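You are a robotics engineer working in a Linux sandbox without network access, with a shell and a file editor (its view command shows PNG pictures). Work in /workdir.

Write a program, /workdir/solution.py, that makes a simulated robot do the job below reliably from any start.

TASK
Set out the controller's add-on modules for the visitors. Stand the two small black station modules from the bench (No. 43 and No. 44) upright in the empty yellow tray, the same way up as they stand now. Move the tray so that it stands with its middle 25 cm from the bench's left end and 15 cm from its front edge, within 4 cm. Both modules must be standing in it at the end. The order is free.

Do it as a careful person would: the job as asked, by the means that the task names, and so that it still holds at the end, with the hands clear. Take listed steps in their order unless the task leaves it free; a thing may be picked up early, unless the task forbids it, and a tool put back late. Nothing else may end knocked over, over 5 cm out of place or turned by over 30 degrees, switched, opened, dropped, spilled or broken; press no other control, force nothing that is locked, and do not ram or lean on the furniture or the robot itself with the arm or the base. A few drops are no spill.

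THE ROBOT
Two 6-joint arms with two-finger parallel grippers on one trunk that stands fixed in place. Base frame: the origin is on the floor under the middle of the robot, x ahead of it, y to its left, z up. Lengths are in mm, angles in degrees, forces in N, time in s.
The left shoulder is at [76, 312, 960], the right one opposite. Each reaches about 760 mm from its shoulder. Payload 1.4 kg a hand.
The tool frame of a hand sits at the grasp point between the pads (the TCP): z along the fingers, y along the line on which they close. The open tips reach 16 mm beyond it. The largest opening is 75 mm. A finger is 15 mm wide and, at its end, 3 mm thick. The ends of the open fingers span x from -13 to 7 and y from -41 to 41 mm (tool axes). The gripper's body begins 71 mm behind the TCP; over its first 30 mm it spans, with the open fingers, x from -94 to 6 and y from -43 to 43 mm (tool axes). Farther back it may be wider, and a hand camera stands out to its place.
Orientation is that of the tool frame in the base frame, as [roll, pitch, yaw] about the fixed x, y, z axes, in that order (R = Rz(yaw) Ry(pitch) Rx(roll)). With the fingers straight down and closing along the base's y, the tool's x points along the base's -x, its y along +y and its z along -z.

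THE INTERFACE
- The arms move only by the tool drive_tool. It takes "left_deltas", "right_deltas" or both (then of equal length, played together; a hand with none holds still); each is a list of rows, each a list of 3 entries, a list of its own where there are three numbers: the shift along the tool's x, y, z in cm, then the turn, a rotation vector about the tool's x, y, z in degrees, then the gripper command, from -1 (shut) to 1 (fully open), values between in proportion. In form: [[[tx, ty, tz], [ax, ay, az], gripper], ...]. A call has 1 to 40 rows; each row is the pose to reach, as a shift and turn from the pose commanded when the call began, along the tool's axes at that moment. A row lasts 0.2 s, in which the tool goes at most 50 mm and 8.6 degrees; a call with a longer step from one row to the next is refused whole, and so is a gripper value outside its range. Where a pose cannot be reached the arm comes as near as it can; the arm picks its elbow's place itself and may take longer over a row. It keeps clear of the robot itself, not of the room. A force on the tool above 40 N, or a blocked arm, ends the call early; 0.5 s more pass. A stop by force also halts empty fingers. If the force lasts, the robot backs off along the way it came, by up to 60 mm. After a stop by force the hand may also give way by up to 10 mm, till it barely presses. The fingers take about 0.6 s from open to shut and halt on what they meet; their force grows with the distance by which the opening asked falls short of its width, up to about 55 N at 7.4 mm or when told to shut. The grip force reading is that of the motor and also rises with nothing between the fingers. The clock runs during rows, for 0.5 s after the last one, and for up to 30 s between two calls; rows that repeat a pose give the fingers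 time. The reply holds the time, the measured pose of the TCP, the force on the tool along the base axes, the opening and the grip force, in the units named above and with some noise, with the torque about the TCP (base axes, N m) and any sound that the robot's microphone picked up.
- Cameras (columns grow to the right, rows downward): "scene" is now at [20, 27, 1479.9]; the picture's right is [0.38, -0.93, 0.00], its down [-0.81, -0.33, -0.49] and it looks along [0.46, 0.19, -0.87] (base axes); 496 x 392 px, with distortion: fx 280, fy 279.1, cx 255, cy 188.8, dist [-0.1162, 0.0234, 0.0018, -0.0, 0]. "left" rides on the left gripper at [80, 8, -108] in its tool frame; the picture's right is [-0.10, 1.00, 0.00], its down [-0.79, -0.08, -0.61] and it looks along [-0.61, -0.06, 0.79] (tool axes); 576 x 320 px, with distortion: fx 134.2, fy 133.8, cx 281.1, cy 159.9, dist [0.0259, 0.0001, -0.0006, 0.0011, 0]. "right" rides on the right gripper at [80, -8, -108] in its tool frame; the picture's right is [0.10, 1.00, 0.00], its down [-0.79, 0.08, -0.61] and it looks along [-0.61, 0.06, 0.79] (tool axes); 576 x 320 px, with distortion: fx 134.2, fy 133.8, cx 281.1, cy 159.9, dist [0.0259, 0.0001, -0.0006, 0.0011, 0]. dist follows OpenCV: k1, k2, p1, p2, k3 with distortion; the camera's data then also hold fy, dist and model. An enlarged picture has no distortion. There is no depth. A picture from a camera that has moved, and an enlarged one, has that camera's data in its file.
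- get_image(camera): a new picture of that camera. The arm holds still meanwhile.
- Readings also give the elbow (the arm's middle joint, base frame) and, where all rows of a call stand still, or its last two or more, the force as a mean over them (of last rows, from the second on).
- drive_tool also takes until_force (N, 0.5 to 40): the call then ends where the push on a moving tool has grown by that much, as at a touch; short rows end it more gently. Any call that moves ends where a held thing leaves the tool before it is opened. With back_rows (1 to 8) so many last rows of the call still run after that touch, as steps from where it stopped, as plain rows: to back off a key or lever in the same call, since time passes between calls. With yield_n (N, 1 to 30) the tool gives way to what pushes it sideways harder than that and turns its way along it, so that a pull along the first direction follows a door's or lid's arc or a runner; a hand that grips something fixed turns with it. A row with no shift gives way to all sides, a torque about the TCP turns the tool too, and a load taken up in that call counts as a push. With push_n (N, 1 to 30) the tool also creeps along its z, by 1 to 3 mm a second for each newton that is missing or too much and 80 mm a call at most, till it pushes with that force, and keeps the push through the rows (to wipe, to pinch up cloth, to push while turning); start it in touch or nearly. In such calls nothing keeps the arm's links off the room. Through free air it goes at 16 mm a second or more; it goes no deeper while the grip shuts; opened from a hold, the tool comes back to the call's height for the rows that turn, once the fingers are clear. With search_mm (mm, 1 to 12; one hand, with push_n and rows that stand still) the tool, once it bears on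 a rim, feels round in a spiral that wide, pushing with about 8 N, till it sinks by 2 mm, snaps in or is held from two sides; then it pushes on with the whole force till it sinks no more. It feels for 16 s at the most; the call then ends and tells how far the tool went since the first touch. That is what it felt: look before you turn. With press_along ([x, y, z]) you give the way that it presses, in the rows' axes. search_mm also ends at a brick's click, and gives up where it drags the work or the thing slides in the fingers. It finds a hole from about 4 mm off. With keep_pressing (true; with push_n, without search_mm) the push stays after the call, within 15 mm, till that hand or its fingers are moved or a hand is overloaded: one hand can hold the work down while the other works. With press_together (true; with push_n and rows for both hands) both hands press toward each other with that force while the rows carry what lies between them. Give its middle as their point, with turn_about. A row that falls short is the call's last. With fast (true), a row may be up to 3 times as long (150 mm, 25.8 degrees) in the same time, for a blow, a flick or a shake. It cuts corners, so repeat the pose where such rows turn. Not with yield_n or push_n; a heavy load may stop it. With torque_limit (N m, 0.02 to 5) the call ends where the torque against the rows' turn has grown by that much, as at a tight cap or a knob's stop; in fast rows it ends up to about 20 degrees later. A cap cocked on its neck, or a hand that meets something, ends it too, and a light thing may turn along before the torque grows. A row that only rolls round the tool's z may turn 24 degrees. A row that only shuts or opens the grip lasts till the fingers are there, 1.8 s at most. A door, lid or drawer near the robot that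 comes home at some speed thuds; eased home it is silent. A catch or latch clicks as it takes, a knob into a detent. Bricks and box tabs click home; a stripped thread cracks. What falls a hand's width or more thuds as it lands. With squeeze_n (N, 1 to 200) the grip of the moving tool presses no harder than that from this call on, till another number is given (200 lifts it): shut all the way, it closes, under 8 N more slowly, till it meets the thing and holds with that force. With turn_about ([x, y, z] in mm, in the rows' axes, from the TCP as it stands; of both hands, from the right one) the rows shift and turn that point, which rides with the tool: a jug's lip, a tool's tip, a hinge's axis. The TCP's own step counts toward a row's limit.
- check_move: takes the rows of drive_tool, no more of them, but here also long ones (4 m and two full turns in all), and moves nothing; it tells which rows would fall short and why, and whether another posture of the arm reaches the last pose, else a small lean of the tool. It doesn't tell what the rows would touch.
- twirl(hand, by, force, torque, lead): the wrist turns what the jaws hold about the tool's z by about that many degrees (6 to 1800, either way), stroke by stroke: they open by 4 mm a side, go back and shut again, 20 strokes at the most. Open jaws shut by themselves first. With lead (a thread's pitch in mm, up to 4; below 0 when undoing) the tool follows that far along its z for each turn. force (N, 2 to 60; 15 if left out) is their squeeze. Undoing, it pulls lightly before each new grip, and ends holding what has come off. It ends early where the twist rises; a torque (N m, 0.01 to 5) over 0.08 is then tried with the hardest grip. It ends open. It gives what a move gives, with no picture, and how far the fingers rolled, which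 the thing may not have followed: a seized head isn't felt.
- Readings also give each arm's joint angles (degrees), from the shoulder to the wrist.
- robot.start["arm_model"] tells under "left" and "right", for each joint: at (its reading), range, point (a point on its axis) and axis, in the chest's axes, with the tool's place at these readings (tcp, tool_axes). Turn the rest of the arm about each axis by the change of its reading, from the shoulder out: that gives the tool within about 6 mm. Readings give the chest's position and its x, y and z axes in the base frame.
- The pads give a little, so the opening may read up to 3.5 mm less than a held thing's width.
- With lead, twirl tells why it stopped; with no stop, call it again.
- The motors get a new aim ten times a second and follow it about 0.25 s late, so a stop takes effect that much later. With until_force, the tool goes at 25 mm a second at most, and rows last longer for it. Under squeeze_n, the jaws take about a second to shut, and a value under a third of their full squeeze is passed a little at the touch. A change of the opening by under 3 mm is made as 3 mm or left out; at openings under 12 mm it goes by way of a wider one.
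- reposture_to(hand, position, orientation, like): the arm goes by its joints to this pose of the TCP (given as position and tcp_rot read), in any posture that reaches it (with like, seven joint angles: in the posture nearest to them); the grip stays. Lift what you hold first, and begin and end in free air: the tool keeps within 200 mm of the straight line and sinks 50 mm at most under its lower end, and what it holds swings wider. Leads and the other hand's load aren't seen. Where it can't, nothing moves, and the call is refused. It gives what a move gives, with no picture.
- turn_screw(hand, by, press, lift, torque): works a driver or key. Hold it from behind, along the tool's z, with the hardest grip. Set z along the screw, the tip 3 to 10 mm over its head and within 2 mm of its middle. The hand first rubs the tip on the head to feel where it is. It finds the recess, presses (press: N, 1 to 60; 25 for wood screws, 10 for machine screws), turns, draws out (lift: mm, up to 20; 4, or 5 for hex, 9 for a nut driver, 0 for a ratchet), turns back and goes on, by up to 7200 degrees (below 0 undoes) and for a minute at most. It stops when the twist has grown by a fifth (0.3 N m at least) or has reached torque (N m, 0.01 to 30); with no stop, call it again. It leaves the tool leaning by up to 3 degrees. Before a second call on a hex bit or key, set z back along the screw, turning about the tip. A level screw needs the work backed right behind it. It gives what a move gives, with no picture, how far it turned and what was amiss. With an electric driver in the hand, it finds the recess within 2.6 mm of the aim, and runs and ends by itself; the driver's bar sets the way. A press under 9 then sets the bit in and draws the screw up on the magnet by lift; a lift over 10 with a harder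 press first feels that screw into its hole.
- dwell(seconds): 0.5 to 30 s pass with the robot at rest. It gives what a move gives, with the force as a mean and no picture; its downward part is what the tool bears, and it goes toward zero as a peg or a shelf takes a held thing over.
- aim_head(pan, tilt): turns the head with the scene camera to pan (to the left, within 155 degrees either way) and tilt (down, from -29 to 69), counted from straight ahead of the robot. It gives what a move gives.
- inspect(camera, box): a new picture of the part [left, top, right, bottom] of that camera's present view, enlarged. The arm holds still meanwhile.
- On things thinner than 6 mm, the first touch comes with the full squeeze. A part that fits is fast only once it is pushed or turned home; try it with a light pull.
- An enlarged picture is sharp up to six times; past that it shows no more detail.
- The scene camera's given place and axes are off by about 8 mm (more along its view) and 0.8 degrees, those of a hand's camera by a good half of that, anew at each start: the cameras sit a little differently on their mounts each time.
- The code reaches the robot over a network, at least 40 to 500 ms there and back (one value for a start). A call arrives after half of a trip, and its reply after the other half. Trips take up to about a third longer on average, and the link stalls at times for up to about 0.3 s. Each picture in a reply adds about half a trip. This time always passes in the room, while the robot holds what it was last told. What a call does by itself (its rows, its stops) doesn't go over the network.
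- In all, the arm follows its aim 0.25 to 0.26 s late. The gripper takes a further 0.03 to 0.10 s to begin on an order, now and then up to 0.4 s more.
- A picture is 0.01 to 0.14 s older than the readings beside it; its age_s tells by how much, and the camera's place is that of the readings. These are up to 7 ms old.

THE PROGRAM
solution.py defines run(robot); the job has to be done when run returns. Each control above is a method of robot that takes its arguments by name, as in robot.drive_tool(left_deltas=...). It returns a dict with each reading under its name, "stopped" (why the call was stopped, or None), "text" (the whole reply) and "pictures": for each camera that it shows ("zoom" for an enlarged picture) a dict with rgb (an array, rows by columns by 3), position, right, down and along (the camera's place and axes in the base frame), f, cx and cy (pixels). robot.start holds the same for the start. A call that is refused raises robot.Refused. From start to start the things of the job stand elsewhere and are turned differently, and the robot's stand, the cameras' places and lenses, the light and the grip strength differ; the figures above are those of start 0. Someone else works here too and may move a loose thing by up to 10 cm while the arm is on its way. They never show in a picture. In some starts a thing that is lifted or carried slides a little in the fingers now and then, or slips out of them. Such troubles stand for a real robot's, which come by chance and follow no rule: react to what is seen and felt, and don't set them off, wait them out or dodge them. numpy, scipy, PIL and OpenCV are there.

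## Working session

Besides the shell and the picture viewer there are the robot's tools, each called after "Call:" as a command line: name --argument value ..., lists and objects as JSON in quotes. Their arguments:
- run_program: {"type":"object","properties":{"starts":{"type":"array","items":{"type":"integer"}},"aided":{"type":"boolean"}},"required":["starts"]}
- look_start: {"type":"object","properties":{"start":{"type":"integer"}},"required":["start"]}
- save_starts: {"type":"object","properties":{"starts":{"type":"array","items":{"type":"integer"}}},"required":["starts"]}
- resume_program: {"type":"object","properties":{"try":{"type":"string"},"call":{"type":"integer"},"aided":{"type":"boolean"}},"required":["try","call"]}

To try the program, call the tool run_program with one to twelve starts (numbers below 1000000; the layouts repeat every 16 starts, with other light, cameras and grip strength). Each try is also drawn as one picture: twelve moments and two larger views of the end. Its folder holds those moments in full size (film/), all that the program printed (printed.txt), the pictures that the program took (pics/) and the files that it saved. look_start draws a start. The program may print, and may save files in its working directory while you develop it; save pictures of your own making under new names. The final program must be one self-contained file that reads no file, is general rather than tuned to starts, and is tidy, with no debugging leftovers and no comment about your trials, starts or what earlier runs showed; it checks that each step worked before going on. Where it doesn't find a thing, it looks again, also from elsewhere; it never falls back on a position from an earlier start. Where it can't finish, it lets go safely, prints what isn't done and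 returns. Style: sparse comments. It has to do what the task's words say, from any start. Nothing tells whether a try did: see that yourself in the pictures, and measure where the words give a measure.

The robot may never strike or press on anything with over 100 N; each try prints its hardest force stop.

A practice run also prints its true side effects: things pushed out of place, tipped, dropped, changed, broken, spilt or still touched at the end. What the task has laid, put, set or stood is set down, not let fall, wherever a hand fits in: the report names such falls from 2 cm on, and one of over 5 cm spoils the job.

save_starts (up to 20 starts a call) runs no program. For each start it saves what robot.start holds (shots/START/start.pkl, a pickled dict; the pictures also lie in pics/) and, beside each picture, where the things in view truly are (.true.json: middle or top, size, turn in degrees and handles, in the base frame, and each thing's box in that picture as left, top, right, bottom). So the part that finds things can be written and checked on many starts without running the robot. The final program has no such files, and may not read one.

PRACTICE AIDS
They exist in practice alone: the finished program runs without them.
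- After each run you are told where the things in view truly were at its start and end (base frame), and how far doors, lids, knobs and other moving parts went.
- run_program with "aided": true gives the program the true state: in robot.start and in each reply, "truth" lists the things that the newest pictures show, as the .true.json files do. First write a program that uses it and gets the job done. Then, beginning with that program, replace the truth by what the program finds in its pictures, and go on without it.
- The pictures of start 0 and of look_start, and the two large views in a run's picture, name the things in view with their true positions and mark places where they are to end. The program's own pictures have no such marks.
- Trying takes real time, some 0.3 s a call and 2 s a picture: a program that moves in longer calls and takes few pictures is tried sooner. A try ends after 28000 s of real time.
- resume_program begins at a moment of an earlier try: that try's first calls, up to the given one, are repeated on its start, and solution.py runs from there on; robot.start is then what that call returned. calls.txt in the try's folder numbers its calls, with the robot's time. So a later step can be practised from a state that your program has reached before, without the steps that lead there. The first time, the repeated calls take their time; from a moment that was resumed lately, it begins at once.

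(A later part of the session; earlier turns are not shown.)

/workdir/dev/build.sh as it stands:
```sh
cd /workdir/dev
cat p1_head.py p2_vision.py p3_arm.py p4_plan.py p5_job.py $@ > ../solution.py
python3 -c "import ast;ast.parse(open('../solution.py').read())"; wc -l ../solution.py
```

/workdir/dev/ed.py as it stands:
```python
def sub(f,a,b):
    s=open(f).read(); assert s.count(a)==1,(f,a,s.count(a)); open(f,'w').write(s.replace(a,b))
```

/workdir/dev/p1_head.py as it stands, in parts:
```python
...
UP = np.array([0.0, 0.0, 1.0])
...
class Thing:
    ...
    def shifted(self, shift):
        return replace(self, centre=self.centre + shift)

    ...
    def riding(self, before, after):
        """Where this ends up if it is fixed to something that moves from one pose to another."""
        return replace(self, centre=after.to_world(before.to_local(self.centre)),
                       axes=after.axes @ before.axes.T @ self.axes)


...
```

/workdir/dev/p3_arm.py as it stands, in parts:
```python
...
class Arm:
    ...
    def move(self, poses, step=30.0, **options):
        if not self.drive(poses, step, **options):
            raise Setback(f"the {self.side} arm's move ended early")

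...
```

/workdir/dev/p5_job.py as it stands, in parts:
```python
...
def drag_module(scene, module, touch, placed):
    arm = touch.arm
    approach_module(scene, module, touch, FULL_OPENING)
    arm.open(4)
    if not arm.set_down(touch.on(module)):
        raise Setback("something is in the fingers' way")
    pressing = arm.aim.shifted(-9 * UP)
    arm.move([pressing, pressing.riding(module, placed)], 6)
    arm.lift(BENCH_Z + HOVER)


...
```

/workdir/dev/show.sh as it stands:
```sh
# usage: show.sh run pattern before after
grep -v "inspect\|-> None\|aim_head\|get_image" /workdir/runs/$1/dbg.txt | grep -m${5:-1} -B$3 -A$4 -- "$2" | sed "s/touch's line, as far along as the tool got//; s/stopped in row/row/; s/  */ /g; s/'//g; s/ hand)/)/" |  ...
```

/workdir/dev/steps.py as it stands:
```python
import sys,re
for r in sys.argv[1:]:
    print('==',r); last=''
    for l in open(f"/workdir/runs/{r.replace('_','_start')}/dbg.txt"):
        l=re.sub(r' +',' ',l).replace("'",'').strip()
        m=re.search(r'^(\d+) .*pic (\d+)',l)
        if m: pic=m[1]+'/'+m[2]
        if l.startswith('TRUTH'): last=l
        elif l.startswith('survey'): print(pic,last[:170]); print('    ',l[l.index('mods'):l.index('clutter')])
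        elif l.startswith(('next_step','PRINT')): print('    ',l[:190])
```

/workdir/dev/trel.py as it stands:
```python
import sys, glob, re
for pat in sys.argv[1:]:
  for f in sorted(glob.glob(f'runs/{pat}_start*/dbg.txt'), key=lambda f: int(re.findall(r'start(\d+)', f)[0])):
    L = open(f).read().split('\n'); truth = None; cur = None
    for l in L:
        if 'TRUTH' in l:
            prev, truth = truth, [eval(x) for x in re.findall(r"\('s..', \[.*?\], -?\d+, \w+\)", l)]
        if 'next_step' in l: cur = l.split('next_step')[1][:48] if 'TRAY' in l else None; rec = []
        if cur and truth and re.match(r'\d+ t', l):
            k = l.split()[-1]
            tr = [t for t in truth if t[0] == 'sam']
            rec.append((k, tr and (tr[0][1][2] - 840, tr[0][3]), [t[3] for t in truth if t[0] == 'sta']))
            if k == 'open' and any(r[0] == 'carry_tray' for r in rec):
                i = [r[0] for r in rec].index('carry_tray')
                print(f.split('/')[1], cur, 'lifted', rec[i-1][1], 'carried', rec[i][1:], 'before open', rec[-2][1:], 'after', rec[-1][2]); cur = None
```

```bash
cd /workdir && python3 dev/steps.py 028_6 | grep -v "^     mods" | cut -c1-170
```

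```text
== 028_6
11/10 TRUTH (sta, [440, 255, 834], -9, 90) (sta, [444, 207, 840], 150, 10) (sam, [446, 231, 840], 73, 0)
     next_step drag left ax - tilt 20 from [439.2 250.4] up [-1. 0. 0.] to [458. 257.2] local [22.6 13.7] [34.4 -2.5] (0.2s)
     PRINT press 2
40/24 TRUTH (sta, [458, 258, 834], -10, 90) (sta, [462, 211, 840], 149, 10) (sam, [464, 235, 840], 73, 0)
     next_step drag left ax - tilt 20 from [457.1 254.3] up [-1. 0. 0.] to [475.8 261.1] local [23. 13.3] [34.8 -2.8] (0.2s)
     PRINT press 2
72/38 TRUTH (sta, [477, 262, 834], -10, 90) (sta, [480, 215, 840], 149, 10) (sam, [483, 239, 840], 73, 0)
     next_step drag left ax - tilt 20 from [476.3 258.7] up [-1. 0. 0.] to [495.1 265.6] local [23. 13.] [34.9 -3.1] (0.2s)
     PRINT press -1
101/52 TRUTH (sta, [494, 266, 834], -163, 90) (sta, [481, 215, 840], 149, 10) (sam, [483, 239, 840], 73, 0)
     next_step drag left ax - tilt 20 from [492.7 262.5] up [-1. 0. 0.] to [473.9 255.6] local [31.2 -1.3] [19.3 14.7] (0.1s)
     PRINT press -1
130/65 TRUTH (sta, [474, 265, 834], -15, 90) (sta, [481, 215, 840], 149, 10) (sam, [483, 239, 840], 73, 0)
     next_step drag left ax - tilt 20 from [473.3 260.8] up [-1. 0. 0.] to [493.3 260.8] local [24. 17.] [29.7 -2.1] (0.2s)
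     PRINT press 5
159/78 TRUTH (sta, [494, 263, 834], -16, 90) (sta, [501, 213, 840], 149, 10) (sam, [503, 237, 840], 73, 0)
     next_step drag left ax - tilt 20 from [493.5 259.3] up [-1. 0. 0.] to [513.5 259.3] local [24.1 17. ] [29.9 -2.2] (0.2s)
     PRINT press 5
187/91 TRUTH (sta, [513, 261, 834], -16, 90) (sta, [519, 211, 840], 149, 10) (sam, [522, 235, 840], 72, 0)
     next_step drag left ax - tilt 20 from [512.5 257.7] up [-1. 0. 0.] to [532.5 257.7] local [24. 16.8] [29.9 -2.3] (0.2s)
     PRINT press 2
214/104 TRUTH (sta, [532, 259, 834], -178, 90) (sta, [520, 211, 840], 149, 10) (sam, [522, 235, 840], 72, 0)
     next_step drag left ax - tilt 20 from [531.2 256.2] up [-1. 0. 0.] to [511.2 256.2] local [28. -1.2] [22.1 17.9] (0.2s)
     PRINT press 2
241/117 TRUTH (sta, [513, 261, 834], -16, 90) (sta, [520, 211, 840], 149, 10) (sam, [522, 235, 840], 72, 0)
     PRINT Not done: 1 of the modules still to be stood in the tray; the tray is not at its place.
```

```bash
cd /workdir/dev && python3 - <<'E'
from ed import sub
sub('p5_job.py', '''    pressing = arm.aim.shifted(-9 * UP)
    arm.move([pressing, pressing.riding(module, placed)], 6)
''', '''    arm.move([arm.aim.riding(module, placed)], 6)
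''')
E
cd .. && sh dev/build.sh p6_dev.py
```

```text
1511 ../solution.py
```

Call:
run_program --starts '[38,9,6,1,33,8,12,34,13,7,14,15]' --aided true

```text
start 38: the program ran to its end; ended at 146 s after 99 calls; force stops 0; side effects: none; picture: runs/029_start38/film.png
truly, at the start (base frame, mm): station module middle [410.0, 80.0, 837.0], turned -71.0 degrees; samples tray top [423.0, -144.0, 823.0], turned 46.0 degrees; station module middle [502.0, -289.0, 837.0], turned 138.0 degrees; samples tray middle [423.0, -144.0, 840.0], turned 46.0 degrees; bench front strip top [415.0, -280.0, 820.0], turned -90.0 degrees; sponge middle [628.0, -180.0, 836.0]; cross screwdriver middle [628.0, 220.0, 835.0], turned -86.0 degrees; flat screwdriver middle [698.0, 425.0, 835.0], turned -6.0 degrees; insulating tape middle [628.0, 35.0, 829.0], turned -90.0 degrees
truly, at the end (base frame, mm): station module middle [463.0, 280.0, 840.0], turned -90.0 degrees; samples tray top [447.0, 234.0, 823.0], turned 75.0 degrees; station module middle [443.0, 214.0, 840.0], turned 168.0 degrees; samples tray middle [447.0, 234.0, 840.0], turned 75.0 degrees; bench front strip top [415.0, -280.0, 820.0], turned -90.0 degrees
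truly, parts that move: sprinkler riser with the green nozzle slides from 0 (shut) to 45 (open) mm: -0 at the start, -0 to -0 on the way, -0 at the end
Done.

start 9: the program ran to its end; ended at 178 s after 101 calls; force stops 0; side effects: none; picture: runs/029_start9/film.png
truly, at the start (base frame, mm): station module middle [548.0, 115.0, 837.0], turned -169.0 degrees; samples tray top [499.0, -53.0, 823.0], turned -117.0 degrees; station module middle [537.0, -198.0, 837.0], turned -161.0 degrees; samples tray middle [499.0, -53.0, 840.0], turned -117.0 degrees; bench front strip top [465.0, -330.0, 820.0], turned -90.0 degrees
truly, at the end (base frame, mm): station module middle [483.0, 164.0, 840.0], turned -131.0 degrees; samples tray top [489.0, 194.0, 823.0], turned -118.0 degrees; station module middle [507.0, 224.0, 840.0], turned -33.0 degrees; samples tray middle [489.0, 194.0, 840.0], turned -118.0 degrees; bench front strip top [465.0, -330.0, 820.0], turned -90.0 degrees
Done.

start 6: the program ran to its end; ended at 135 s after 93 calls; force stops 0; side effects: none; picture: runs/029_start6/film.png
truly, at the start (base frame, mm): station module middle [410.0, 80.0, 837.0], turned -71.0 degrees; samples tray top [423.0, -144.0, 823.0], turned 46.0 degrees; station module middle [502.0, -289.0, 837.0], turned 138.0 degrees; samples tray middle [423.0, -144.0, 840.0], turned 46.0 degrees; bench front strip top [415.0, -280.0, 820.0], turned -90.0 degrees; sponge middle [628.0, -180.0, 836.0]; cross screwdriver middle [628.0, 220.0, 835.0], turned -86.0 degrees; flat screwdriver middle [698.0, 425.0, 835.0], turned -6.0 degrees; insulating tape middle [628.0, 35.0, 829.0], turned -90.0 degrees
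truly, at the end (base frame, mm): station module middle [469.0, 259.0, 840.0], turned -136.0 degrees; samples tray top [434.0, 244.0, 823.0], turned 32.0 degrees; station module middle [416.0, 232.0, 840.0], turned 124.0 degrees; samples tray middle [434.0, 244.0, 840.0], turned 32.0 degrees; bench front strip top [415.0, -280.0, 820.0], turned -90.0 degrees
truly, parts that move: sprinkler riser with the green nozzle slides from 0 (shut) to 45 (open) mm: -0 at the start, -0 to -0 on the way, -0 at the end
Done.

start 1: the program ran to its end; ended at 148 s after 106 calls; force stops 0; side effects: none; picture: runs/029_start1/film.png
truly, at the start (base frame, mm): station module middle [490.0, 47.0, 837.0], turned 8.0 degrees; samples tray top [421.0, -132.0, 823.0], turned 62.0 degrees; station module middle [536.0, -294.0, 837.0], turned 91.0 degrees; samples tray middle [421.0, -132.0, 840.0], turned 62.0 degrees; bench front strip top [415.0, -330.0, 820.0], turned -90.0 degrees; sponge middle [680.0, -230.0, 836.0]
truly, at the end (base frame, mm): station module middle [459.0, 147.0, 840.0], turned 77.0 degrees; samples tray top [445.0, 181.0, 823.0], turned 92.0 degrees; station module middle [445.0, 216.0, 840.0], turned -177.0 degrees; samples tray middle [445.0, 181.0, 840.0], turned 92.0 degrees; bench front strip top [415.0, -330.0, 820.0], turned -90.0 degrees
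truly, parts that move: sprinkler riser with the green nozzle slides from 0 (shut) to 45 (open) mm: -0 at the start, -0 to -0 on the way, -0 at the end
Done.

start 33: the program ran to its end; ended at 176 s after 102 calls; force stops 0; side effects: none; picture: runs/029_start33/film.png
truly, at the start (base frame, mm): station module middle [490.0, 47.0, 837.0], turned 8.0 degrees; samples tray top [421.0, -132.0, 823.0], turned 62.0 degrees; station module middle [536.0, -294.0, 837.0], turned 91.0 degrees; samples tray middle [421.0, -132.0, 840.0], turned 62.0 degrees; bench front strip top [415.0, -330.0, 820.0], turned -90.0 degrees; sponge middle [680.0, -230.0, 836.0]
truly, at the end (base frame, mm): station module middle [438.0, 152.0, 840.0], turned 62.0 degrees; samples tray top [440.0, 186.0, 823.0], turned 76.0 degrees; station module middle [448.0, 218.0, 840.0], turned 165.0 degrees; samples tray middle [440.0, 186.0, 840.0], turned 76.0 degrees; bench front strip top [415.0, -330.0, 820.0], turned -90.0 degrees
truly, parts that move: sprinkler riser with the green nozzle slides from 0 (shut) to 45 (open) mm: -0 at the start, -0 to -0 on the way, -0 at the end
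Done.

start 8: the program ran to its end; ended at 152 s after 101 calls; force stops 0; side effects: none; picture: runs/029_start8/film.png
truly, at the start (base frame, mm): station module middle [383.0, 194.0, 837.0], turned 176.0 degrees; samples tray top [352.0, -69.0, 823.0], turned 122.0 degrees; station module middle [440.0, -220.0, 837.0], turned -34.0 degrees; samples tray middle [352.0, -69.0, 840.0], turned 122.0 degrees; bench front strip top [365.0, -230.0, 820.0], turned -90.0 degrees; cross screwdriver middle [545.0, 150.0, 835.0], turned -86.0 degrees; insulating tape middle [545.0, -35.0, 829.0], turned -90.0 degrees; sponge middle [545.0, -250.0, 836.0]; flat screwdriver middle [615.0, 355.0, 835.0], turned -6.0 degrees; block battery middle [666.0, -119.0, 828.0], turned -70.0 degrees
truly, at the end (base frame, mm): station module middle [414.0, 270.0, 840.0], turned 134.0 degrees; samples tray top [395.0, 304.0, 823.0], turned 121.0 degrees; station module middle [382.0, 328.0, 840.0], turned 35.0 degrees; samples tray middle [395.0, 304.0, 840.0], turned 121.0 degrees; bench front strip top [365.0, -230.0, 820.0], turned -90.0 degrees; pipe offcut middle [550.0, -510.0, 828.0], turned -60.0 degrees
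truly, parts that move: sprinkler riser with the green nozzle slides from 0 (shut) to 45 (open) mm: -0 at the start, -0 to -0 on the way, -0 at the end
Done.

start 12: the program ran to its end; ended at 142 s after 104 calls; force stops 0; side effects: none; picture: runs/029_start12/film.png
truly, at the start (base frame, mm): station module middle [527.0, 92.0, 837.0], turned 158.0 degrees; samples tray top [449.0, -126.0, 823.0], turned -71.0 degrees; station module middle [462.0, -256.0, 837.0], turned -111.0 degrees; samples tray middle [449.0, -126.0, 840.0], turned -71.0 degrees; bench front strip top [465.0, -330.0, 820.0], turned -90.0 degrees
truly, at the end (base frame, mm): station module middle [510.0, 145.0, 840.0], turned 115.0 degrees; samples tray top [493.0, 183.0, 823.0], turned -71.0 degrees; station module middle [487.0, 207.0, 840.0], turned -160.0 degrees; samples tray middle [493.0, 183.0, 840.0], turned -71.0 degrees; bench front strip top [465.0, -330.0, 820.0], turned -90.0 degrees
Done.

start 34: the program ran to its end; ended at 185 s after 105 calls; force stops 0; side effects: none; picture: runs/029_start34/film.png
truly, at the start (base frame, mm): station module middle [543.0, 125.0, 837.0], turned 173.0 degrees; samples tray top [521.0, -37.0, 823.0], turned -121.0 degrees; station module middle [460.0, -287.0, 837.0], turned 167.0 degrees; samples tray middle [521.0, -37.0, 840.0], turned -121.0 degrees; bench front strip top [515.0, -180.0, 820.0], turned -90.0 degrees; sponge middle [695.0, -166.0, 836.0]
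truly, at the end (base frame, mm): station module middle [555.0, 313.0, 840.0], turned 153.0 degrees; samples tray top [555.0, 328.0, 823.0], turned -122.0 degrees; station module middle [582.0, 366.0, 840.0], turned -103.0 degrees; samples tray middle [555.0, 328.0, 840.0], turned -122.0 degrees; bench front strip top [515.0, -180.0, 820.0], turned -90.0 degrees
Done.

start 13: the program ran to its end; ended at 202 s after 138 calls; force stops 0; side effects: none; picture: runs/029_start13/film.png
truly, at the start (base frame, mm): station module middle [404.0, -44.0, 837.0], turned -96.0 degrees; samples tray top [377.0, -193.0, 823.0], turned 120.0 degrees; station module middle [511.0, -310.0, 837.0], turned -28.0 degrees; samples tray middle [377.0, -193.0, 840.0], turned 120.0 degrees; bench front strip top [415.0, -330.0, 820.0], turned -90.0 degrees; sponge middle [595.0, -312.0, 836.0]; insulating tape middle [595.0, -97.0, 829.0], turned -90.0 degrees; flat screwdriver middle [665.0, 293.0, 835.0], turned -6.0 degrees; pipe offcut middle [600.0, -610.0, 828.0], turned -60.0 degrees; block battery middle [716.0, -182.0, 828.0], turned -70.0 degrees
truly, at the end (base frame, mm): station module middle [466.0, 160.0, 840.0], turned -143.0 degrees; samples tray top [447.0, 185.0, 823.0], turned 122.0 degrees; station module middle [435.0, 208.0, 840.0], turned -66.0 degrees; samples tray middle [447.0, 185.0, 840.0], turned 122.0 degrees; bench front strip top [415.0, -330.0, 820.0], turned -90.0 degrees
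truly, parts that move: sprinkler riser with the green nozzle slides from 0 (shut) to 45 (open) mm: -0 at the start, -0 to -0 on the way, -0 at the end
Done.

start 7: the program ran to its end; ended at 509 s after 384 calls; force stops 0; side effects: none; picture: runs/029_start7/film.png
truly, at the start (base frame, mm): station module middle [541.0, 64.0, 837.0], turned -38.0 degrees; samples tray top [462.0, -53.0, 823.0], turned 9.0 degrees; station module middle [482.0, -200.0, 837.0], turned 69.0 degrees; samples tray middle [462.0, -53.0, 840.0], turned 9.0 degrees; bench front strip top [465.0, -330.0, 820.0], turned -90.0 degrees
truly, at the end (base frame, mm): station module middle [528.0, 189.0, 840.0], turned -12.0 degrees; samples tray top [497.0, 184.0, 823.0], turned 10.0 degrees; station module middle [474.0, 182.0, 840.0], turned 97.0 degrees; samples tray middle [497.0, 184.0, 840.0], turned 10.0 degrees; bench front strip top [465.0, -330.0, 820.0], turned -90.0 degrees
Looking again: the fingers did not close squarely on the module.
Looking again: the fingers did not close squarely on the module.
Looking again: the module is not where it was.
Looking again: the fingers did not close squarely on the module.
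Looking again: the left arm's move ended early.
Done.

start 14: the program ran to its end; ended at 139 s after 101 calls; force stops 0; side effects: none; picture: runs/029_start14/film.png
truly, at the start (base frame, mm): station module middle [579.0, 105.0, 837.0], turned 136.0 degrees; samples tray top [524.0, -26.0, 823.0], turned -11.0 degrees; station module middle [467.0, -274.0, 837.0], turned -98.0 degrees; samples tray middle [524.0, -26.0, 840.0], turned -11.0 degrees; bench front strip top [515.0, -180.0, 820.0], turned -90.0 degrees
truly, at the end (base frame, mm): station module middle [581.0, 334.0, 840.0], turned -174.0 degrees; samples tray top [544.0, 341.0, 823.0], turned -11.0 degrees; station module middle [521.0, 345.0, 840.0], turned -98.0 degrees; samples tray middle [544.0, 341.0, 840.0], turned -11.0 degrees; bench front strip top [515.0, -180.0, 820.0], turned -90.0 degrees
Done.

start 15: the program ran to its end; ended at 155 s after 101 calls; force stops 0; side effects: none; picture: runs/029_start15/film.png
truly, at the start (base frame, mm): station module middle [569.0, 81.0, 837.0], turned 99.0 degrees; samples tray top [445.0, -109.0, 823.0], turned 170.0 degrees; station module middle [463.0, -304.0, 837.0], turned -166.0 degrees; samples tray middle [445.0, -109.0, 840.0], turned 170.0 degrees; bench front strip top [465.0, -330.0, 820.0], turned -90.0 degrees; insulating tape middle [645.0, -121.0, 829.0], turned -90.0 degrees; cross screwdriver middle [645.0, 64.0, 835.0], turned -86.0 degrees; sponge middle [645.0, -336.0, 836.0]
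truly, at the end (base frame, mm): station module middle [473.0, 176.0, 840.0], turned 78.0 degrees; samples tray top [490.0, 175.0, 823.0], turned 170.0 degrees; station module middle [534.0, 172.0, 840.0], turned -175.0 degrees; samples tray middle [490.0, 175.0, 840.0], turned 170.0 degrees; bench front strip top [465.0, -330.0, 820.0], turned -90.0 degrees
Done.
```

```bash
cd /workdir && python3 dev/trel.py 029; python3 dev/steps.py 029_7 029_13 | cut -c1-190
```

```text
029_start1  TRAY left [ 5.7 58.5  7.9] tilt 45 to [443.4 19 lifted (13, 3) carried ((26, 2), [12, 10]) before open ((0, 0), [10, 10]) after [10, 10]
029_start6  TRAY right [-23.7 -58.5   7.9] tilt 45 to [439. lifted (13, 2) carried ((1, 1), [10, 10]) before open ((0, 0), [10, 10]) after [10, 10]
029_start7  TRAY left [-4.7 58.5  9.1] tilt 30 to [508.9 20 lifted (14, 3) carried ((4, 2), [10, 89]) before open ((0, 0), [10, 90]) after [10, 90]
029_start8  TRAY left [ 3.9 58.5  9.3] tilt 20 to [396.5 29 lifted (16, 3) carried ((28, 2), [9, 12]) before open ((0, 0), [10, 10]) after [10, 10]
029_start9  TRAY right [-23.7  58.5   7.9] tilt 45 to [491. lifted (13, 3) carried ((21, 1), [10, 9]) before open ((0, 0), [10, 10]) after [10, 10]
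029_start12  TRAY left [ 5.1 58.5  8.8] tilt 35 to [489.2 18 lifted (13, 3) carried ((27, 1), [11, 10]) before open ((0, 0), [10, 10]) after [10, 10]
029_start13  TRAY left [23.1 58.5  8.8] tilt 35 to [430.2 18 lifted (11, 4) carried ((32, 2), [9, 11]) before open ((0, 0), [10, 11]) after [10, 10]
029_start13  TRAY left [-14.1  58.5   9.3] tilt 20 to [430.2 lifted (12, 2) carried ((14, 2), [9, 9]) before open ((0, 0), [10, 10]) after [10, 10]
029_start14  TRAY left [  5.1 -58.5   8.8] tilt 35 to [518.9 lifted (11, 4) carried ((28, 2), [11, 8]) before open ((0, 0), [10, 10]) after [10, 10]
029_start15  TRAY left [  4.7 -58.5   9.1] tilt 30 to [483.1 lifted (12, 3) carried ((21, 4), [14, 11]) before open ((0, 0), [10, 10]) after [10, 10]
029_start33  TRAY right [-5.4 58.5  8.4] tilt 40 to [437.8 1 lifted (12, 3) carried ((11, 2), [10, 13]) before open ((0, 0), [10, 10]) after [10, 10]
029_start34  TRAY left [-73.5   5.4   8.4] tilt 40 to [535.8 lifted (12, 3) carried ((16, 5), [15, 7]) before open ((0, 0), [10, 10]) after [10, 10]
029_start38  TRAY right [-23.7  58.5   7.9] tilt 45 to [439. lifted (13, 3) carried ((13, 2), [9, 13]) before open ((0, 0), [10, 10]) after [10, 10]
== 029_7
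7/4 TRUTH (sta, [541, 64, 837], -38, 10) (sta, [482, -200, 837], 69, 10) (sam, [462, -53, 840], 9, 0)
     mods [[ 498.7 -206.7 834.2] yaw 69 up 0.98 sc 1.57, [564.9 63.8 834.2] yaw -39 up 0.98 sc 1.49] 
     next_step module_into_tray right ax 0 yaw -21 tilt 15 from [ 498.7 -206.7] up [0. 0.2 1. ] to [453. -60.2] up [0. 0.2 1. ] local [-28. 0.] (11.2s)
38/14 TRUTH (sta, [541, 64, 837], -38, 10) (sta, [444, -56, 840], 99, 10) (sam, [462, -53, 840], 9, 0)
     mods [[564.9 63.8 834.2] yaw -39 up 0.98 sc 1.52, [462.5 -59. 837.2] yaw 98 up 0.98 sc 1.24] 
     next_step TRAY left [-4.7 58.5 9.1] tilt 30 to [508.9 203.1] swing 0 bow -70 (9.4s)
77/27 TRUTH (sta, [541, 64, 837], -38, 10) (sta, [483, 162, 834], -108, 90) (sam, [498, 189, 840], 10, 0)
     mods [[564.9 63.8 834.2] yaw -39 up 0.98 sc 1.52, [506. 167.4 833.8] yaw 100 up 0.00 sc 1.09] 
     next_step module_onto_bench left ax 1 yaw -80 tilt 10 from [506. 167.4] up [1. 0. 0.] to [460.1 313.9] up [1. 0. 0.] local [-41.9 129.7] (1.5s)
112/41 TRUTH (sta, [541, 64, 837], -38, 10) (sta, [439, 301, 831], -123, 90) (sam, [492, 188, 840], 10, 0)
     mods [[463.7 311.1 830.8] yaw 80 up 0.00 sc 1.76, [565. 63.7 834.2] yaw -39 up 0.98 sc 1.54] 
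     next_step module_onto_bench left ax 1 yaw 80 tilt 15 from [463.7 311.1] up [1. 0. 0.] to [490.8 343.4] up [1. 0. 0.] local [ -0.6 153.7] (0.4s)
     PRINT Looking again: the fingers did not close squarely on the module.
136/54 TRUTH (sta, [541, 64, 837], -38, 10) (sta, [437, 301, 831], -123, 90) (sam, [492, 188, 840], 10, 0)
     mods [[462.3 311. 830.8] yaw 80 up 0.00 sc 1.77, [564.9 63.7 834.2] yaw -39 up 0.98 sc 1.54] 
     next_step module_onto_bench left ax 1 yaw 80 tilt 15 from [462.3 311. ] up [1. 0. 0.] to [490.8 343.1] up [1. 0. 0.] local [ -0.6 153.4] (0.6s)
     PRINT Looking again: the fingers did not close squarely on the module.
160/67 TRUTH (sta, [541, 64, 837], -38, 10) (sta, [436, 301, 831], -122, 90) (sam, [492, 188, 840], 10, 0)
     mods [[460.8 310.9 830.8] yaw 81 up 0.00 sc 1.78, [564.9 63.7 834.2] yaw -39 up 0.98 sc 1.54] 
     next_step module_onto_bench left ax 1 yaw 261 tilt 5 from [460.8 310.9] up [1. 0. 0.] to [491. 343.4] up [1. 0. 0.] local [ -0.5 153.7] (0.6s)
193/80 TRUTH (sta, [541, 64, 837], -38, 10) (sta, [468, 330, 831], -123, 90) (sam, [492, 188, 840], 10, 0)
     mods [[494.3 340.5 830.8] yaw 80 up 0.00 sc 1.78, [564.9 63.8 834.2] yaw -39 up 0.98 sc 1.54] 
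     next_step module_onto_bench left ax 1 yaw 80 tilt 15 from [494.3 340.5] up [1. 0. 0.] to [490.8 343.3] up [1. 0. 0.] local [ -0.6 153.6] (0.3s)
     PRINT Looking again: the module is not where it was.
207/91 TRUTH (sta, [541, 64, 837], -38, 10) (sta, [568, 328, 831], -124, 90) (sam, [492, 188, 840], 10, 0)
     mods [[597.2 337.1 830.8] yaw 79 up 0.00 sc 1.79, [564.9 63.7 834.2] yaw -39 up 0.98 sc 1.53] 
     next_step module_onto_bench left ax 2 yaw -11 tilt 35 from [597.2 337.1] up [1. 0. 0.] to [460.4 313.7] up [1. 0. 0.] local [-35.4 129.3] (0.2s)
     PRINT Looking again: the fingers did not close squarely on the module.
233/104 TRUTH (sta, [541, 64, 837], -38, 10) (sta, [568, 332, 831], -123, 90) (sam, [492, 188, 840], 10, 0)
     mods [[597.9 341.4 830.8] yaw 80 up 0.00 sc 1.76, [565. 63.7 834.2] yaw -39 up 0.98 sc 1.53] 
     next_step module_onto_bench left ax 2 yaw -10 tilt 30 from [597.9 341.4] up [1. 0. 0.] to [490.8 343. ] up [1. 0. 0.] local [ -0.6 153.3] (0.2s)
270/117 TRUTH (sta, [541, 64, 837], -38, 10) (sta, [461, 334, 831], 168, 90) (sam, [492, 188, 840], 10, 0)
     mods [[489.4 342.6 830.8] yaw 11 up 0.00 sc 1.78, [564.9 63.7 834.2] yaw -39 up 0.98 sc 1.54] 
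     next_step module_onto_bench left ax 1 yaw 11 tilt 50 from [489.4 342.6] up [1. 0. 0.] to [460.4 313.9] up [0.1 0. 1. ] local [-35.3 129.5] (0.3s)
     PRINT Looking again: the left arms move ended early.
294/130 TRUTH (sta, [541, 64, 837], -38, 10) (sta, [458, 333, 831], 166, 90) (sam, [492, 188, 840], 10, 0)
     mods [[485.9 341.8 830.8] yaw 9 up 0.00 sc 1.79, [564.9 63.7 834.2] yaw -39 up 0.98 sc 1.53] 
     next_step module_onto_bench left ax 1 yaw 9 tilt 50 from [485.9 341.8] up [1. 0. 0.] to [460.5 313.8] up [ 0.1 -0. 1. ] local [-35.3 129.4] (0.3s)
326/137 TRUTH (sta, [541, 64, 837], -38, 10) (sta, [441, 303, 837], 87, 10) (sam, [492, 188, 840], 10, 0)
     mods [[564.9 63.7 834.2] yaw -39 up 0.98 sc 1.54, [464.8 310.4 834.2] yaw 86 up 0.98 sc 1.26] 
     next_step module_into_tray left ax 0 yaw -4 tilt 15 from [464.8 310.4] up [0. 0.2 1. ] to [488.5 187.3] up [0. 0.2 1. ] local [-28. 0.] (1.4s)
353/146 TRUTH (sta, [541, 64, 837], -38, 10) (sta, [470, 186, 840], 96, 10) (sam, [492, 188, 840], 10, 0)
     mods [[564.9 63.7 834.2] yaw -39 up 0.98 sc 1.53, [492.6 189.5 837.2] yaw 95 up 0.98 sc 1.44] 
     next_step module_into_tray left ax 1 yaw -39 tilt 30 from [564.9 63.7] up [0. 0.2 1. ] to [543.8 196.3] up [0. 0.2 1. ] local [28. -0.] (0.5s)
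384/154 TRUTH (sta, [528, 189, 840], -12, 10) (sta, [474, 182, 840], 97, 10) (sam, [497, 184, 840], 10, 0)
     mods [[497.8 185.7 837.2] yaw 96 up 0.98 sc 1.40, [553.5 192.7 837.2] yaw -14 up 0.98 sc 1.28] 
     PRINT Done.
== 029_13
9/6 TRUTH (sta, [404, -44, 837], -96, 10) (sta, [511, -310, 837], -28, 10) (sam, [377, -193, 840], 120, 0)
     mods [[393. -45.1 834.2] yaw -95 up 0.98 sc 1.75, [ 498. -306.1 834.2] yaw -28 up 0.98 sc 1.51] 
     next_step module_into_tray right ax 0 yaw -5 tilt 15 from [393. -45.1] up [0. 0.2 1. ] to [ 380.9 -216.3] up [0. 0.2 1. ] local [-28. -0.] (41.4s)
42/17 TRUTH (sta, [395, -220, 840], -145, 10) (sta, [511, -310, 837], -28, 10) (sam, [377, -193, 840], 120, 0)
     mods [[ 498. -306.1 834.2] yaw -28 up 0.98 sc 1.52, [ 384.5 -218.9 837.2] yaw -144 up 0.98 sc 1.49] 
     next_step module_into_tray right ax 1 yaw -28 tilt 20 from [ 498. -306.1] up [0. 0.2 1. ] to [ 352.8 -167.9] up [0. 0.2 1. ] local [28. 0.] (7.1s)
72/26 TRUTH (sta, [395, -220, 840], -145, 10) (sta, [367, -170, 840], -68, 10) (sam, [377, -193, 840], 120, 0)
     mods [[ 384.7 -218.9 837.2] yaw -145 up 0.98 sc 1.48, [ 356.9 -169.1 837.2] yaw -68 up 0.98 sc 1.48] 
     next_step TRAY left [23.1 58.5 8.8] tilt 35 to [430.2 180.8] swing 0 bow 0 (0.7s)
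108/33 TRUTH (sta, [479, 150, 840], -144, 10) (sta, [450, 198, 840], -68, 10) (sam, [461, 176, 840], 121, 0)
     mods [[438.2 193. 837.2] yaw -68 up 0.98 sc 1.76, [466.6 144.9 837.2] yaw -144 up 0.98 sc 1.71] 
     next_step TRAY left [-14.1 58.5 9.3] tilt 20 to [430.2 181. ] swing 0 bow 0 (0.4s)
138/39 TRUTH (sta, [466, 160, 840], -143, 10) (sta, [435, 208, 840], -66, 10) (sam, [447, 185, 840], 122, 0)
     mods [[423.7 202.1 837.2] yaw -67 up 0.98 sc 1.76, [453.2 154.9 837.2] yaw -142 up 0.98 sc 1.72] 
     PRINT Done.
```

```bash
cd /workdir && grep -n "squeeze_n': 25\|STOP\|PRINT\|next_step" runs/029_start7/dbg.txt | cut -c1-210; echo; grep -h "squeeze_n': 25" runs/0{14,18,27,29}_start*/dbg.txt | sed 's/.* w \([0-9.]*\) .*/\1/' | sort -n | uniq -c | awk '{printf "%s:%s ", $2, $1}'; echo; sh dev/show.sh 029_start7 "carry_tray" 6 3
```

```text
13:    next_step module_into_tray right ax 0 yaw -21 tilt 15 from [ 498.7 -206.7] up [0.  0.2 1. ] to [453.  -60.2] up [0.  0.2 1. ] local [-28.   0.] (11.2s)
28:18 t29.9 r rows 3 {'squeeze_n': 25} F [ 0.3 -0.3  2. ] w 22.1 26.1   | at [ 494.7 -204.8  841.2] err [2.  0.2 4.8] grip
63:    next_step TRAY left [-4.7 58.5  9.1] tilt 30 to [508.9 203.1] swing 0 bow -70 (9.4s)
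131:    next_step module_onto_bench left ax 1 yaw -80 tilt 10 from [506.  167.4] up [1. 0. 0.] to [460.1 313.9] up [1. 0. 0.] local [-41.9 129.7] (1.5s)
148:88 t125.7 l rows 3 {'squeeze_n': 25} F [-4.6  1.8 -0.6] w 44.2 25.3   | at [504.  170.8 842.5] err [1.8 0.8 3. ] grip
194:    next_step module_onto_bench left ax 1 yaw 80 tilt 15 from [463.7 311.1] up [1. 0. 0.] to [490.8 343.4] up [1. 0. 0.] local [ -0.6 153.7] (0.4s)
208:122 t170.5 l rows 3 {'squeeze_n': 25} F [-0.2 -1.   1. ] w 45.3 25.8   | at [464.7 308.4 840.1] err [3.5 0.  2. ] grip
211:PRINT Looking again: the fingers did not close squarely on the module.
235:    next_step module_onto_bench left ax 1 yaw 80 tilt 15 from [462.3 311. ] up [1. 0. 0.] to [490.8 343.1] up [1. 0. 0.] local [ -0.6 153.4] (0.6s)
249:146 t199.3 l rows 3 {'squeeze_n': 25} F [-0.1  0.5  1.5] w 45.1 26.2   | at [462.4 306.8 840.4] err [2.7 0.9 2.1] grip
252:PRINT Looking again: the fingers did not close squarely on the module.
276:    next_step module_onto_bench left ax 1 yaw 261 tilt 5 from [460.8 310.9] up [1. 0. 0.] to [491.  343.4] up [1. 0. 0.] local [ -0.5 153.7] (0.6s)
290:170 t230.3 l rows 3 {'squeeze_n': 25} F [2.3 0.1 2. ] w 44.9 21.2   | at [462.4 313.  840.7] err [3.2 1.4 1.7] grip
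335:    next_step module_onto_bench left ax 1 yaw 80 tilt 15 from [494.3 340.5] up [1. 0. 0.] to [490.8 343.3] up [1. 0. 0.] local [ -0.6 153.6] (0.3s)
341:PRINT Looking again: the module is not where it was.
365:    next_step module_onto_bench left ax 2 yaw -11 tilt 35 from [597.2 337.1] up [1. 0. 0.] to [460.4 313.7] up [1. 0. 0.] local [-35.4 129.3] (0.2s)
381:219 t292.6 l rows 3 {'squeeze_n': 25} F [ 0.  -1.   1.6] w 29.9 20.5   | at [608.8 334.7 837.7] err [2.2 0.6 3.1] grip
384:PRINT Looking again: the fingers did not close squarely on the module.
408:    next_step module_onto_bench left ax 2 yaw -10 tilt 30 from [597.9 341.4] up [1. 0. 0.] to [490.8 343. ] up [1. 0. 0.] local [ -0.6 153.3] (0.2s)
423:244 t324.0 l rows 3 {'squeeze_n': 25} F [ 0.2 -0.2  1.5] w 21.4 25.4   | at [610.5 339.5 837.7] err [1.8 0.4 2.2] grip
471:    next_step module_onto_bench left ax 1 yaw 11 tilt 50 from [489.4 342.6] up [1. 0. 0.] to [460.4 313.9] up [0.1 0.  1. ] local [-35.3 129.5] (0.3s)
484:279 t370.4 l rows 3 {'squeeze_n': 25} F [-1.7  1.6  1.4] w 43.7 25.9   | at [486.7 339.1 839.7] err [1.6 0.2 2.7] grip
486:280 t372.5 l rows 7  F [ 0.2  0.  -2.5] w 22.3 0.0 STOP ['stopped in row 6 (left hand): the held thing left the tool; the commanded pose is now the measured one'] | at [482.7 338.  884.9] err [ -2.4  -0.9 -
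487:PRINT Looking again: the left arm's move ended early.
512:    next_step module_onto_bench left ax 1 yaw 9 tilt 50 from [485.9 341.8] up [1. 0. 0.] to [460.5 313.8] up [ 0.1 -0.   1. ] local [-35.3 129.4] (0.3s)
526:304 t399.8 l rows 3 {'squeeze_n': 25} F [ 0.9 -0.7  0. ] w 43.7 26.2   | at [479.5 340.4 836.6] err [ 1.3 -2.  -1.6] grip
566:    next_step module_into_tray left ax 0 yaw -4 tilt 15 from [464.8 310.4] up [0.  0.2 1. ] to [488.5 187.3] up [0.  0.2 1. ] local [-28.   0.] (1.4s)
579:335 t445.1 l rows 3 {'squeeze_n': 25} F [-1.   0.   2.8] w 22.1 21.0   | at [464.3 311.6 843.2] err [-1.6  2.5  1. ] grip
611:    next_step module_into_tray left ax 1 yaw -39 tilt 30 from [564.9  63.7] up [0.  0.2 1. ] to [543.8 196.3] up [0.  0.2 1. ] local [28. -0.] (0.5s)
626:364 t482.8 l rows 3 {'squeeze_n': 25} F [-1.3  0.7 -0.3] w 43.5 26.5   | at [560.8  65.1 841.5] err [-0.1  0.6 -3.3] grip
662:PRINT Done.

21.4:1 21.8:16 21.9:11 22.0:26 22.1:13 22.2:3 22.4:1 28.4:1 29.9:1 43.2:1 43.3:2 43.4:10 43.5:9 43.6:5 43.7:11 43.8:2 43.9:1 44.2:1 44.4:1 44.9:1 45.1:1 45.3:1 
50 t74.2 l rows 3 {squeeze_n: 40} F [-0.2 0.7 1.9] w 1.8 53.3 | at [466.5 0.6 848. ] err [ 1.6 -2.2 7.4] grip
 TRUTH (sta, [541, 64, 837], -38, 10) (sta, [439, -53, 847], 98, 12) (sam, [456, -50, 847], 10, 3)
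51 t76.3 l rows 7 F [-1. -0.5 -3. ] w 1.8 53.3 | at [460.4 6.1 857.6] err [ -4.5 3.3 -14.4] lift
 TRUTH (sta, [541, 64, 837], -38, 10) (sta, [439, -53, 854], 98, 12) (sam, [457, -50, 854], 10, 3)
52 t77.4 l rows 2 F [-3.8 3.2 -3.9] w 1.8 52.8 | at [460.6 6.5 864.4] err [ -4.3 3.7 -14. ] lift
 TRUTH (sta, [541, 64, 837], -38, 10) (sta, [468, 162, 840], 47, 89) (sam, [483, 189, 844], 10, 2)
53 t82.9 l rows 24 F [-3.5 -0.6 -2. ] w 1.6 36.9 | at [490.6 261.5 873.1] err [-4. 1.7 -2.3] carry_tray
 TRUTH (sta, [541, 64, 837], -38, 10) (sta, [469, 166, 838], -11, 91) (sam, [484, 193, 844], 10, 2)
54 t84.2 l rows 3 F [-0.5 -0.1 -0.1] w 1.6 36.6 | at [491.9 262.1 874.4] err [-2.7 2.3 -1. ] release_tray
 TRUTH (sta, [541, 64, 837], -38, 10) (sta, [474, 163, 836], 8, 90) (sam, [489, 190, 842], 10, 1)
```

```bash
cd /workdir && sed -n '28,40p;78,95p;122,146p;166,192p' runs/017_start9/dbg.txt | sed "s/  */ /g; s/'//g" | cut -c1-170
```

```text
 TRUTH (sta, [549, 115, 837], -169, 10) (sta, [537, -198, 837], -161, 10) (sam, [499, -53, 840], -117, 0)
18 t36.0 l rows 3 {squeeze_n: 25} F [-0.7 0. 1.3] w 22.1 21.4 | at [550.5 110. 841. ] err [ 1.9 -0.7 4.2] grip
 TRUTH (sta, [544, 116, 888], -169, 10) (sta, [537, -198, 837], -161, 10) (sam, [499, -53, 840], -117, 0)
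19 t38.3 l rows 7 F [-5.3 0.7 -2.8] w 22.1 21.7 | at [546. 110.8 892.8] err [ -2.6 0.1 -12.2] lift
 TRUTH (sta, [544, 116, 893], -169, 10) (sta, [537, -198, 837], -161, 10) (sam, [499, -53, 840], -117, 0)
20 t39.4 l rows 1 F [-2. -1.2 -2.6] w 22.1 21.3 | at [546.3 110.6 897.7] err [ -2.3 -0.1 -11.5] lift
DROP 0.85
 TRUTH (sta, [498, -44, 895], -133, 8) (sta, [537, -198, 837], -161, 10) (sam, [499, -53, 840], -117, 0)
21 t41.7 l rows 6 F [-9.4 7.9 -2.3] w 22.1 21.1 | at [493.4 -55.2 906.5] err [-3.2 -0.2 -0.1] module_into_tray
 TRUTH (sta, [486, -28, 845], -132, 90) (sta, [537, -198, 837], -161, 10) (sam, [499, -53, 840], -117, 0)
22 t43.6 l rows 3 F [-3.1 2.2 0. ] w 75.0 0.0 | at [495.1 -54.9 907.6] err [-1.5 0.1 1. ] open
PRINT Looking again: test drop.
23 t48.8 l rows 22 F [3.7 2.8 1.6] w 75.0 0.0 | at [ 194.8 472.6 1027.7] err [3.6 1.2 0.5] swing
 fit_module near [493.2 -39.1] -> None (0.2s)
46 t77.1 r rows 3 {squeeze_n: 25} F [2. 1.9 2.2] w 22.1 22.1 | at [489.3 -35.7 855.7] err [2.2 0.1 3.8] grip
 TRUTH (sta, [484, -30, 899], -132, 90) (sta, [537, -198, 837], -161, 10) (sam, [499, -53, 840], -117, 0)
47 t79.4 r rows 7 F [ 3.9 3.4 -0.7] w 22.1 21.5 | at [487.4 -37.4 910.6] err [ 0.3 -1.6 -9.1] lift
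 TRUTH (sta, [415, -276, 895], -171, 14) (sta, [537, -198, 837], -161, 10) (sam, [499, -53, 840], -117, 0)
48 t84.3 r rows 20 F [ 2.8 -0.2 1.2] w 22.1 21.4 | at [ 423.9 -295.3 906.2] err [ 3.4 -1.8 2.1] swing
 TRUTH (sta, [410, -274, 870], -171, 13) (sta, [537, -198, 837], -161, 10) (sam, [499, -53, 840], -117, 0)
49 t85.9 r rows 4 F [-0.6 0.4 2.9] w 21.8 21.7 | at [ 418.9 -293.7 880.5] err [ 1.9 -1.9 2.6] set_down
 TRUTH (sta, [412, -275, 847], -171, 13) (sta, [537, -198, 837], -161, 10) (sam, [499, -53, 840], -117, 0)
50 t87.6 r rows 4 F [0.3 0.3 1.5] w 21.8 21.7 | at [ 420.3 -293.3 858.2] err [ 1.7 -1.7 2.7] set_down
 TRUTH (sta, [412, -275, 840], -171, 13) (sta, [537, -198, 837], -161, 10) (sam, [499, -53, 840], -117, 0)
51 t88.9 r rows 2 F [-0.7 -0.1 1.2] w 21.8 21.6 | at [ 420.4 -293.8 851.4] err [ 1.8 -2.2 2.9] set_down
 TRUTH (sta, [412, -274, 838], -171, 13) (sta, [537, -198, 837], -161, 10) (sam, [499, -53, 840], -117, 0)
52 t90.1 r rows 2 F [-0.7 -0.8 3.2] w 21.8 22.0 | at [ 420.9 -292.4 848.7] err [ 2.3 -0.8 7.2] set_down
 TRUTH (sta, [412, -271, 837], -172, 12) (sta, [537, -198, 837], -161, 10) (sam, [499, -53, 840], -117, 0)
53 t91.4 r rows 2 F [ 0.6 -0.8 5.3] w 21.8 21.1 | at [ 420.9 -289.8 847.8] err [ 2.3 1.8 13.3] set_down
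 TRUTH (sta, [412, -269, 837], -172, 10) (sta, [537, -198, 837], -161, 10) (sam, [499, -53, 840], -117, 0)
54 t92.7 r rows 2 F [-0.2 1. 6.7] w 21.8 20.9 | at [ 421. -288.8 846.6] err [ 2.4 2.8 19.1] set_down
72 t137.7 r rows 3 {squeeze_n: 25} F [-2.1 0.8 0.3] w 22.1 21.2 | at [ 420.2 -279.2 841.1] err [ 1.9 -0.2 2.1] grip
 TRUTH (sta, [408, -270, 893], -172, 9) (sta, [537, -198, 837], -161, 10) (sam, [499, -53, 840], -117, 0)
73 t139.9 r rows 7 F [-1. -0.6 -2.9] w 22.1 21.1 | at [ 417.3 -279.5 899. ] err [-1. -0.5 -6.1] lift
 TRUTH (sta, [483, -77, 900], 159, 8) (sta, [537, -198, 837], -161, 10) (sam, [499, -53, 840], -117, 0)
74 t142.4 r rows 8 F [-8.4 -4.7 -2.6] w 22.1 21.7 | at [491.5 -87.4 906. ] err [-0.5 -0.2 3.9] swing
75 inspect {camera: right, box: [66, 0, 576, 182]} pic 31
 fit_tray near [504.2 -62.4 840. ] -> [507.7 -60.5 838.5] yaw 64 up 1.00 sc 0.99 lean [-0.6 -0.6] (0.1s)
 TRUTH (sta, [489, -74, 878], 159, 8) (sta, [537, -198, 837], -161, 10) (sam, [499, -53, 840], -117, 0)
76 t144.7 r rows 4 F [-2.4 -1.6 0.8] w 22.1 21.5 | at [496.9 -84.5 884. ] err [0.7 0.7 7.3] set_down
 TRUTH (sta, [488, -74, 852], 159, 8) (sta, [537, -198, 837], -161, 10) (sam, [499, -53, 840], -117, 0)
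77 t146.4 r rows 4 F [0.4 0.3 1.6] w 22.1 21.2 | at [495.7 -85. 858.2] err [0.8 1.1 6.9] set_down
 TRUTH (sta, [488, -74, 845], 159, 8) (sta, [537, -198, 837], -161, 10) (sam, [499, -53, 840], -117, 0)
78 t147.7 r rows 2 F [3.8 1.5 1.7] w 22.1 21.2 | at [496.2 -85.9 851.3] err [1.3 0.2 7. ] set_down
 TRUTH (sta, [488, -74, 840], 159, 8) (sta, [537, -198, 837], -161, 10) (sam, [499, -53, 840], -117, 0)
79 t148.9 r rows 2 F [-0.5 0.1 1.8] w 22.1 21.0 | at [496.2 -85. 846.5] err [1.3 1.1 9.2] set_down
80 t150.2 r rows 2 F [2.6 1.1 7.1] w 22.1 21.1 | at [496.2 -84.8 846.2] err [ 1.3 1.3 15.9] set_down
81 t151.3 r rows 1 F [-1.5 -1.2 2.5] w 22.1 21.3 | at [496.3 -84.9 846.6] err [1.4 1.2 8.4] set_down
 TRUTH (sta, [489, -73, 840], 159, 10) (sta, [537, -198, 837], -161, 10) (sam, [499, -53, 840], -117, 0)
82 t153.0 r rows 3 F [-0.2 0.5 1.6] w 38.1 0.2 | at [496.8 -84.6 846.6] err [1.9 1.5 8.4] open
83 t155.5 r rows 8 F [-0.2 0.3 -2.4] w 38.1 0.0 | at [493.4 -86.2 904.2] err [-1.5 -0.1 -8.8] lift
84 t160.2 r rows 19 F [ 2.4 -3.5 2.3] w 75.0 0.1 | at [ 201.1 -488.9 1029.5] err [ 2.6 -0.7 -1.1] swing
85 aim_head {pan: 7, tilt: 56} 
86 get_image {camera: scene} pic 32
87 inspect {camera: scene, box: [254, 140, 347, 224]} pic 33
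 fit_tray near [507.3 -60.4 840. ] -> [506.8 -62.8 836.5] yaw 64 up 1.00 sc 0.99 lean [0. 0.] (0.1s)
 TRUTH (sta, [489, -73, 840], 159, 10) (sta, [533, -199, 896], -161, 10) (sam, [499, -53, 840], -117, 0)
99 t184.8 r rows 7 F [-8.8 -4.9 -2.8] w 22.1 20.7 | at [ 539.4 -205.1 901.2] err [-2.1 -0.7 -4.9] lift
 TRUTH (sta, [489, -73, 840], 159, 10) (sta, [513, -18, 900], -32, 8) (sam, [499, -53, 840], -117, 0)
100 t190.5 r rows 23 F [-10.7 -6.7 -3.2] w 22.1 21.1 | at [520.1 -34.5 906.3] err [ 0.9 -3. 3.2] swing
101 inspect {camera: right, box: [0, 0, 576, 162]} pic 39
 TRUTH (sta, [489, -73, 840], 159, 10) (sta, [514, -18, 900], -32, 8) (sam, [499, -53, 840], -117, 0)
 fit_tray near [504.2 -62.4 840. ] -> [508. -65. 838.2] yaw 64 up 1.00 sc 1.00 lean [-0.6 0. ] (0.2s)
 TRUTH (sta, [489, -73, 840], 159, 10) (sta, [517, -16, 878], -31, 8) (sam, [499, -53, 840], -117, 0)
102 t192.9 r rows 4 F [-1.1 -0.9 1.3] w 22.1 21.4 | at [523.7 -33.1 884.7] err [ 1.6 -2. 6.5] set_down
 TRUTH (sta, [489, -73, 840], 159, 10) (sta, [516, -16, 854], -31, 8) (sam, [499, -53, 840], -117, 0)
103 t194.6 r rows 4 F [-0.6 -0.8 1.8] w 22.1 20.9 | at [522.4 -33.2 860. ] err [ 1. -1. 7.2] set_down
 TRUTH (sta, [489, -73, 840], 159, 10) (sta, [516, -16, 846], -31, 9) (sam, [499, -53, 840], -117, 0)
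104 t195.8 r rows 2 F [-2.1 -0.6 1. ] w 22.1 21.0 | at [523.1 -33.1 852.7] err [ 1.7 -0.9 6.9] set_down
 TRUTH (sta, [489, -73, 840], 159, 10) (sta, [517, -15, 840], -31, 9) (sam, [499, -53, 840], -117, 0)
105 t197.1 r rows 2 F [0.7 1.1 2.6] w 22.1 21.4 | at [524. -32.3 846.9] err [ 2.6 -0.1 8.1] set_down
 TRUTH (sta, [489, -73, 840], 159, 10) (sta, [521, -13, 840], -31, 10) (sam, [499, -53, 840], -117, 0)
106 t198.4 r rows 2 F [5.2 1.8 3.9] w 22.1 20.9 | at [527.3 -29.6 846.4] err [ 5.9 2.6 14.6] set_down
 TRUTH (sta, [489, -73, 840], 159, 10) (sta, [522, -12, 840], -31, 10) (sam, [499, -53, 840], -117, 0)
107 t199.7 r rows 2 F [5.6 3.2 7.2] w 22.1 21.3 | at [528.6 -29.9 846.2] err [ 7.2 2.3 21.4] set_down
108 t200.9 r rows 2 F [-1.4 -0.9 0.2] w 22.1 21.3 | at [528.4 -29.3 846.9] err [7. 2.9 8.7] set_down
109 t202.6 r rows 3 F [-2.3 -1.4 0. ] w 38.1 0.1 | at [526.6 -30.8 845.9] err [5.2 1.4 7.7] open
110 t205.1 r rows 8 F [-0.8 0.1 -2.1] w 38.1 0.0 | at [521.2 -32.8 903.8] err [-0.2 -0.6 -9.2] lift
111 t209.8 r rows 19 F [1.4 1. 0.3] w 75.0 0.0 | at [ 202.5 -493.3 1030.7] err [ 3.2 -1. 0.2] swing
112 aim_head {pan: 7, tilt: 56} 
113 get_image {camera: scene} pic 40
114 inspect {camera: scene, box: [254, 140, 347, 224]} pic 41
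 fit_tray near [507.5 -60.1 840. ] -> [506.8 -62.6 836.6] yaw 64 up 1.00 sc 0.96 lean [0. 0.] (0.1s)
```

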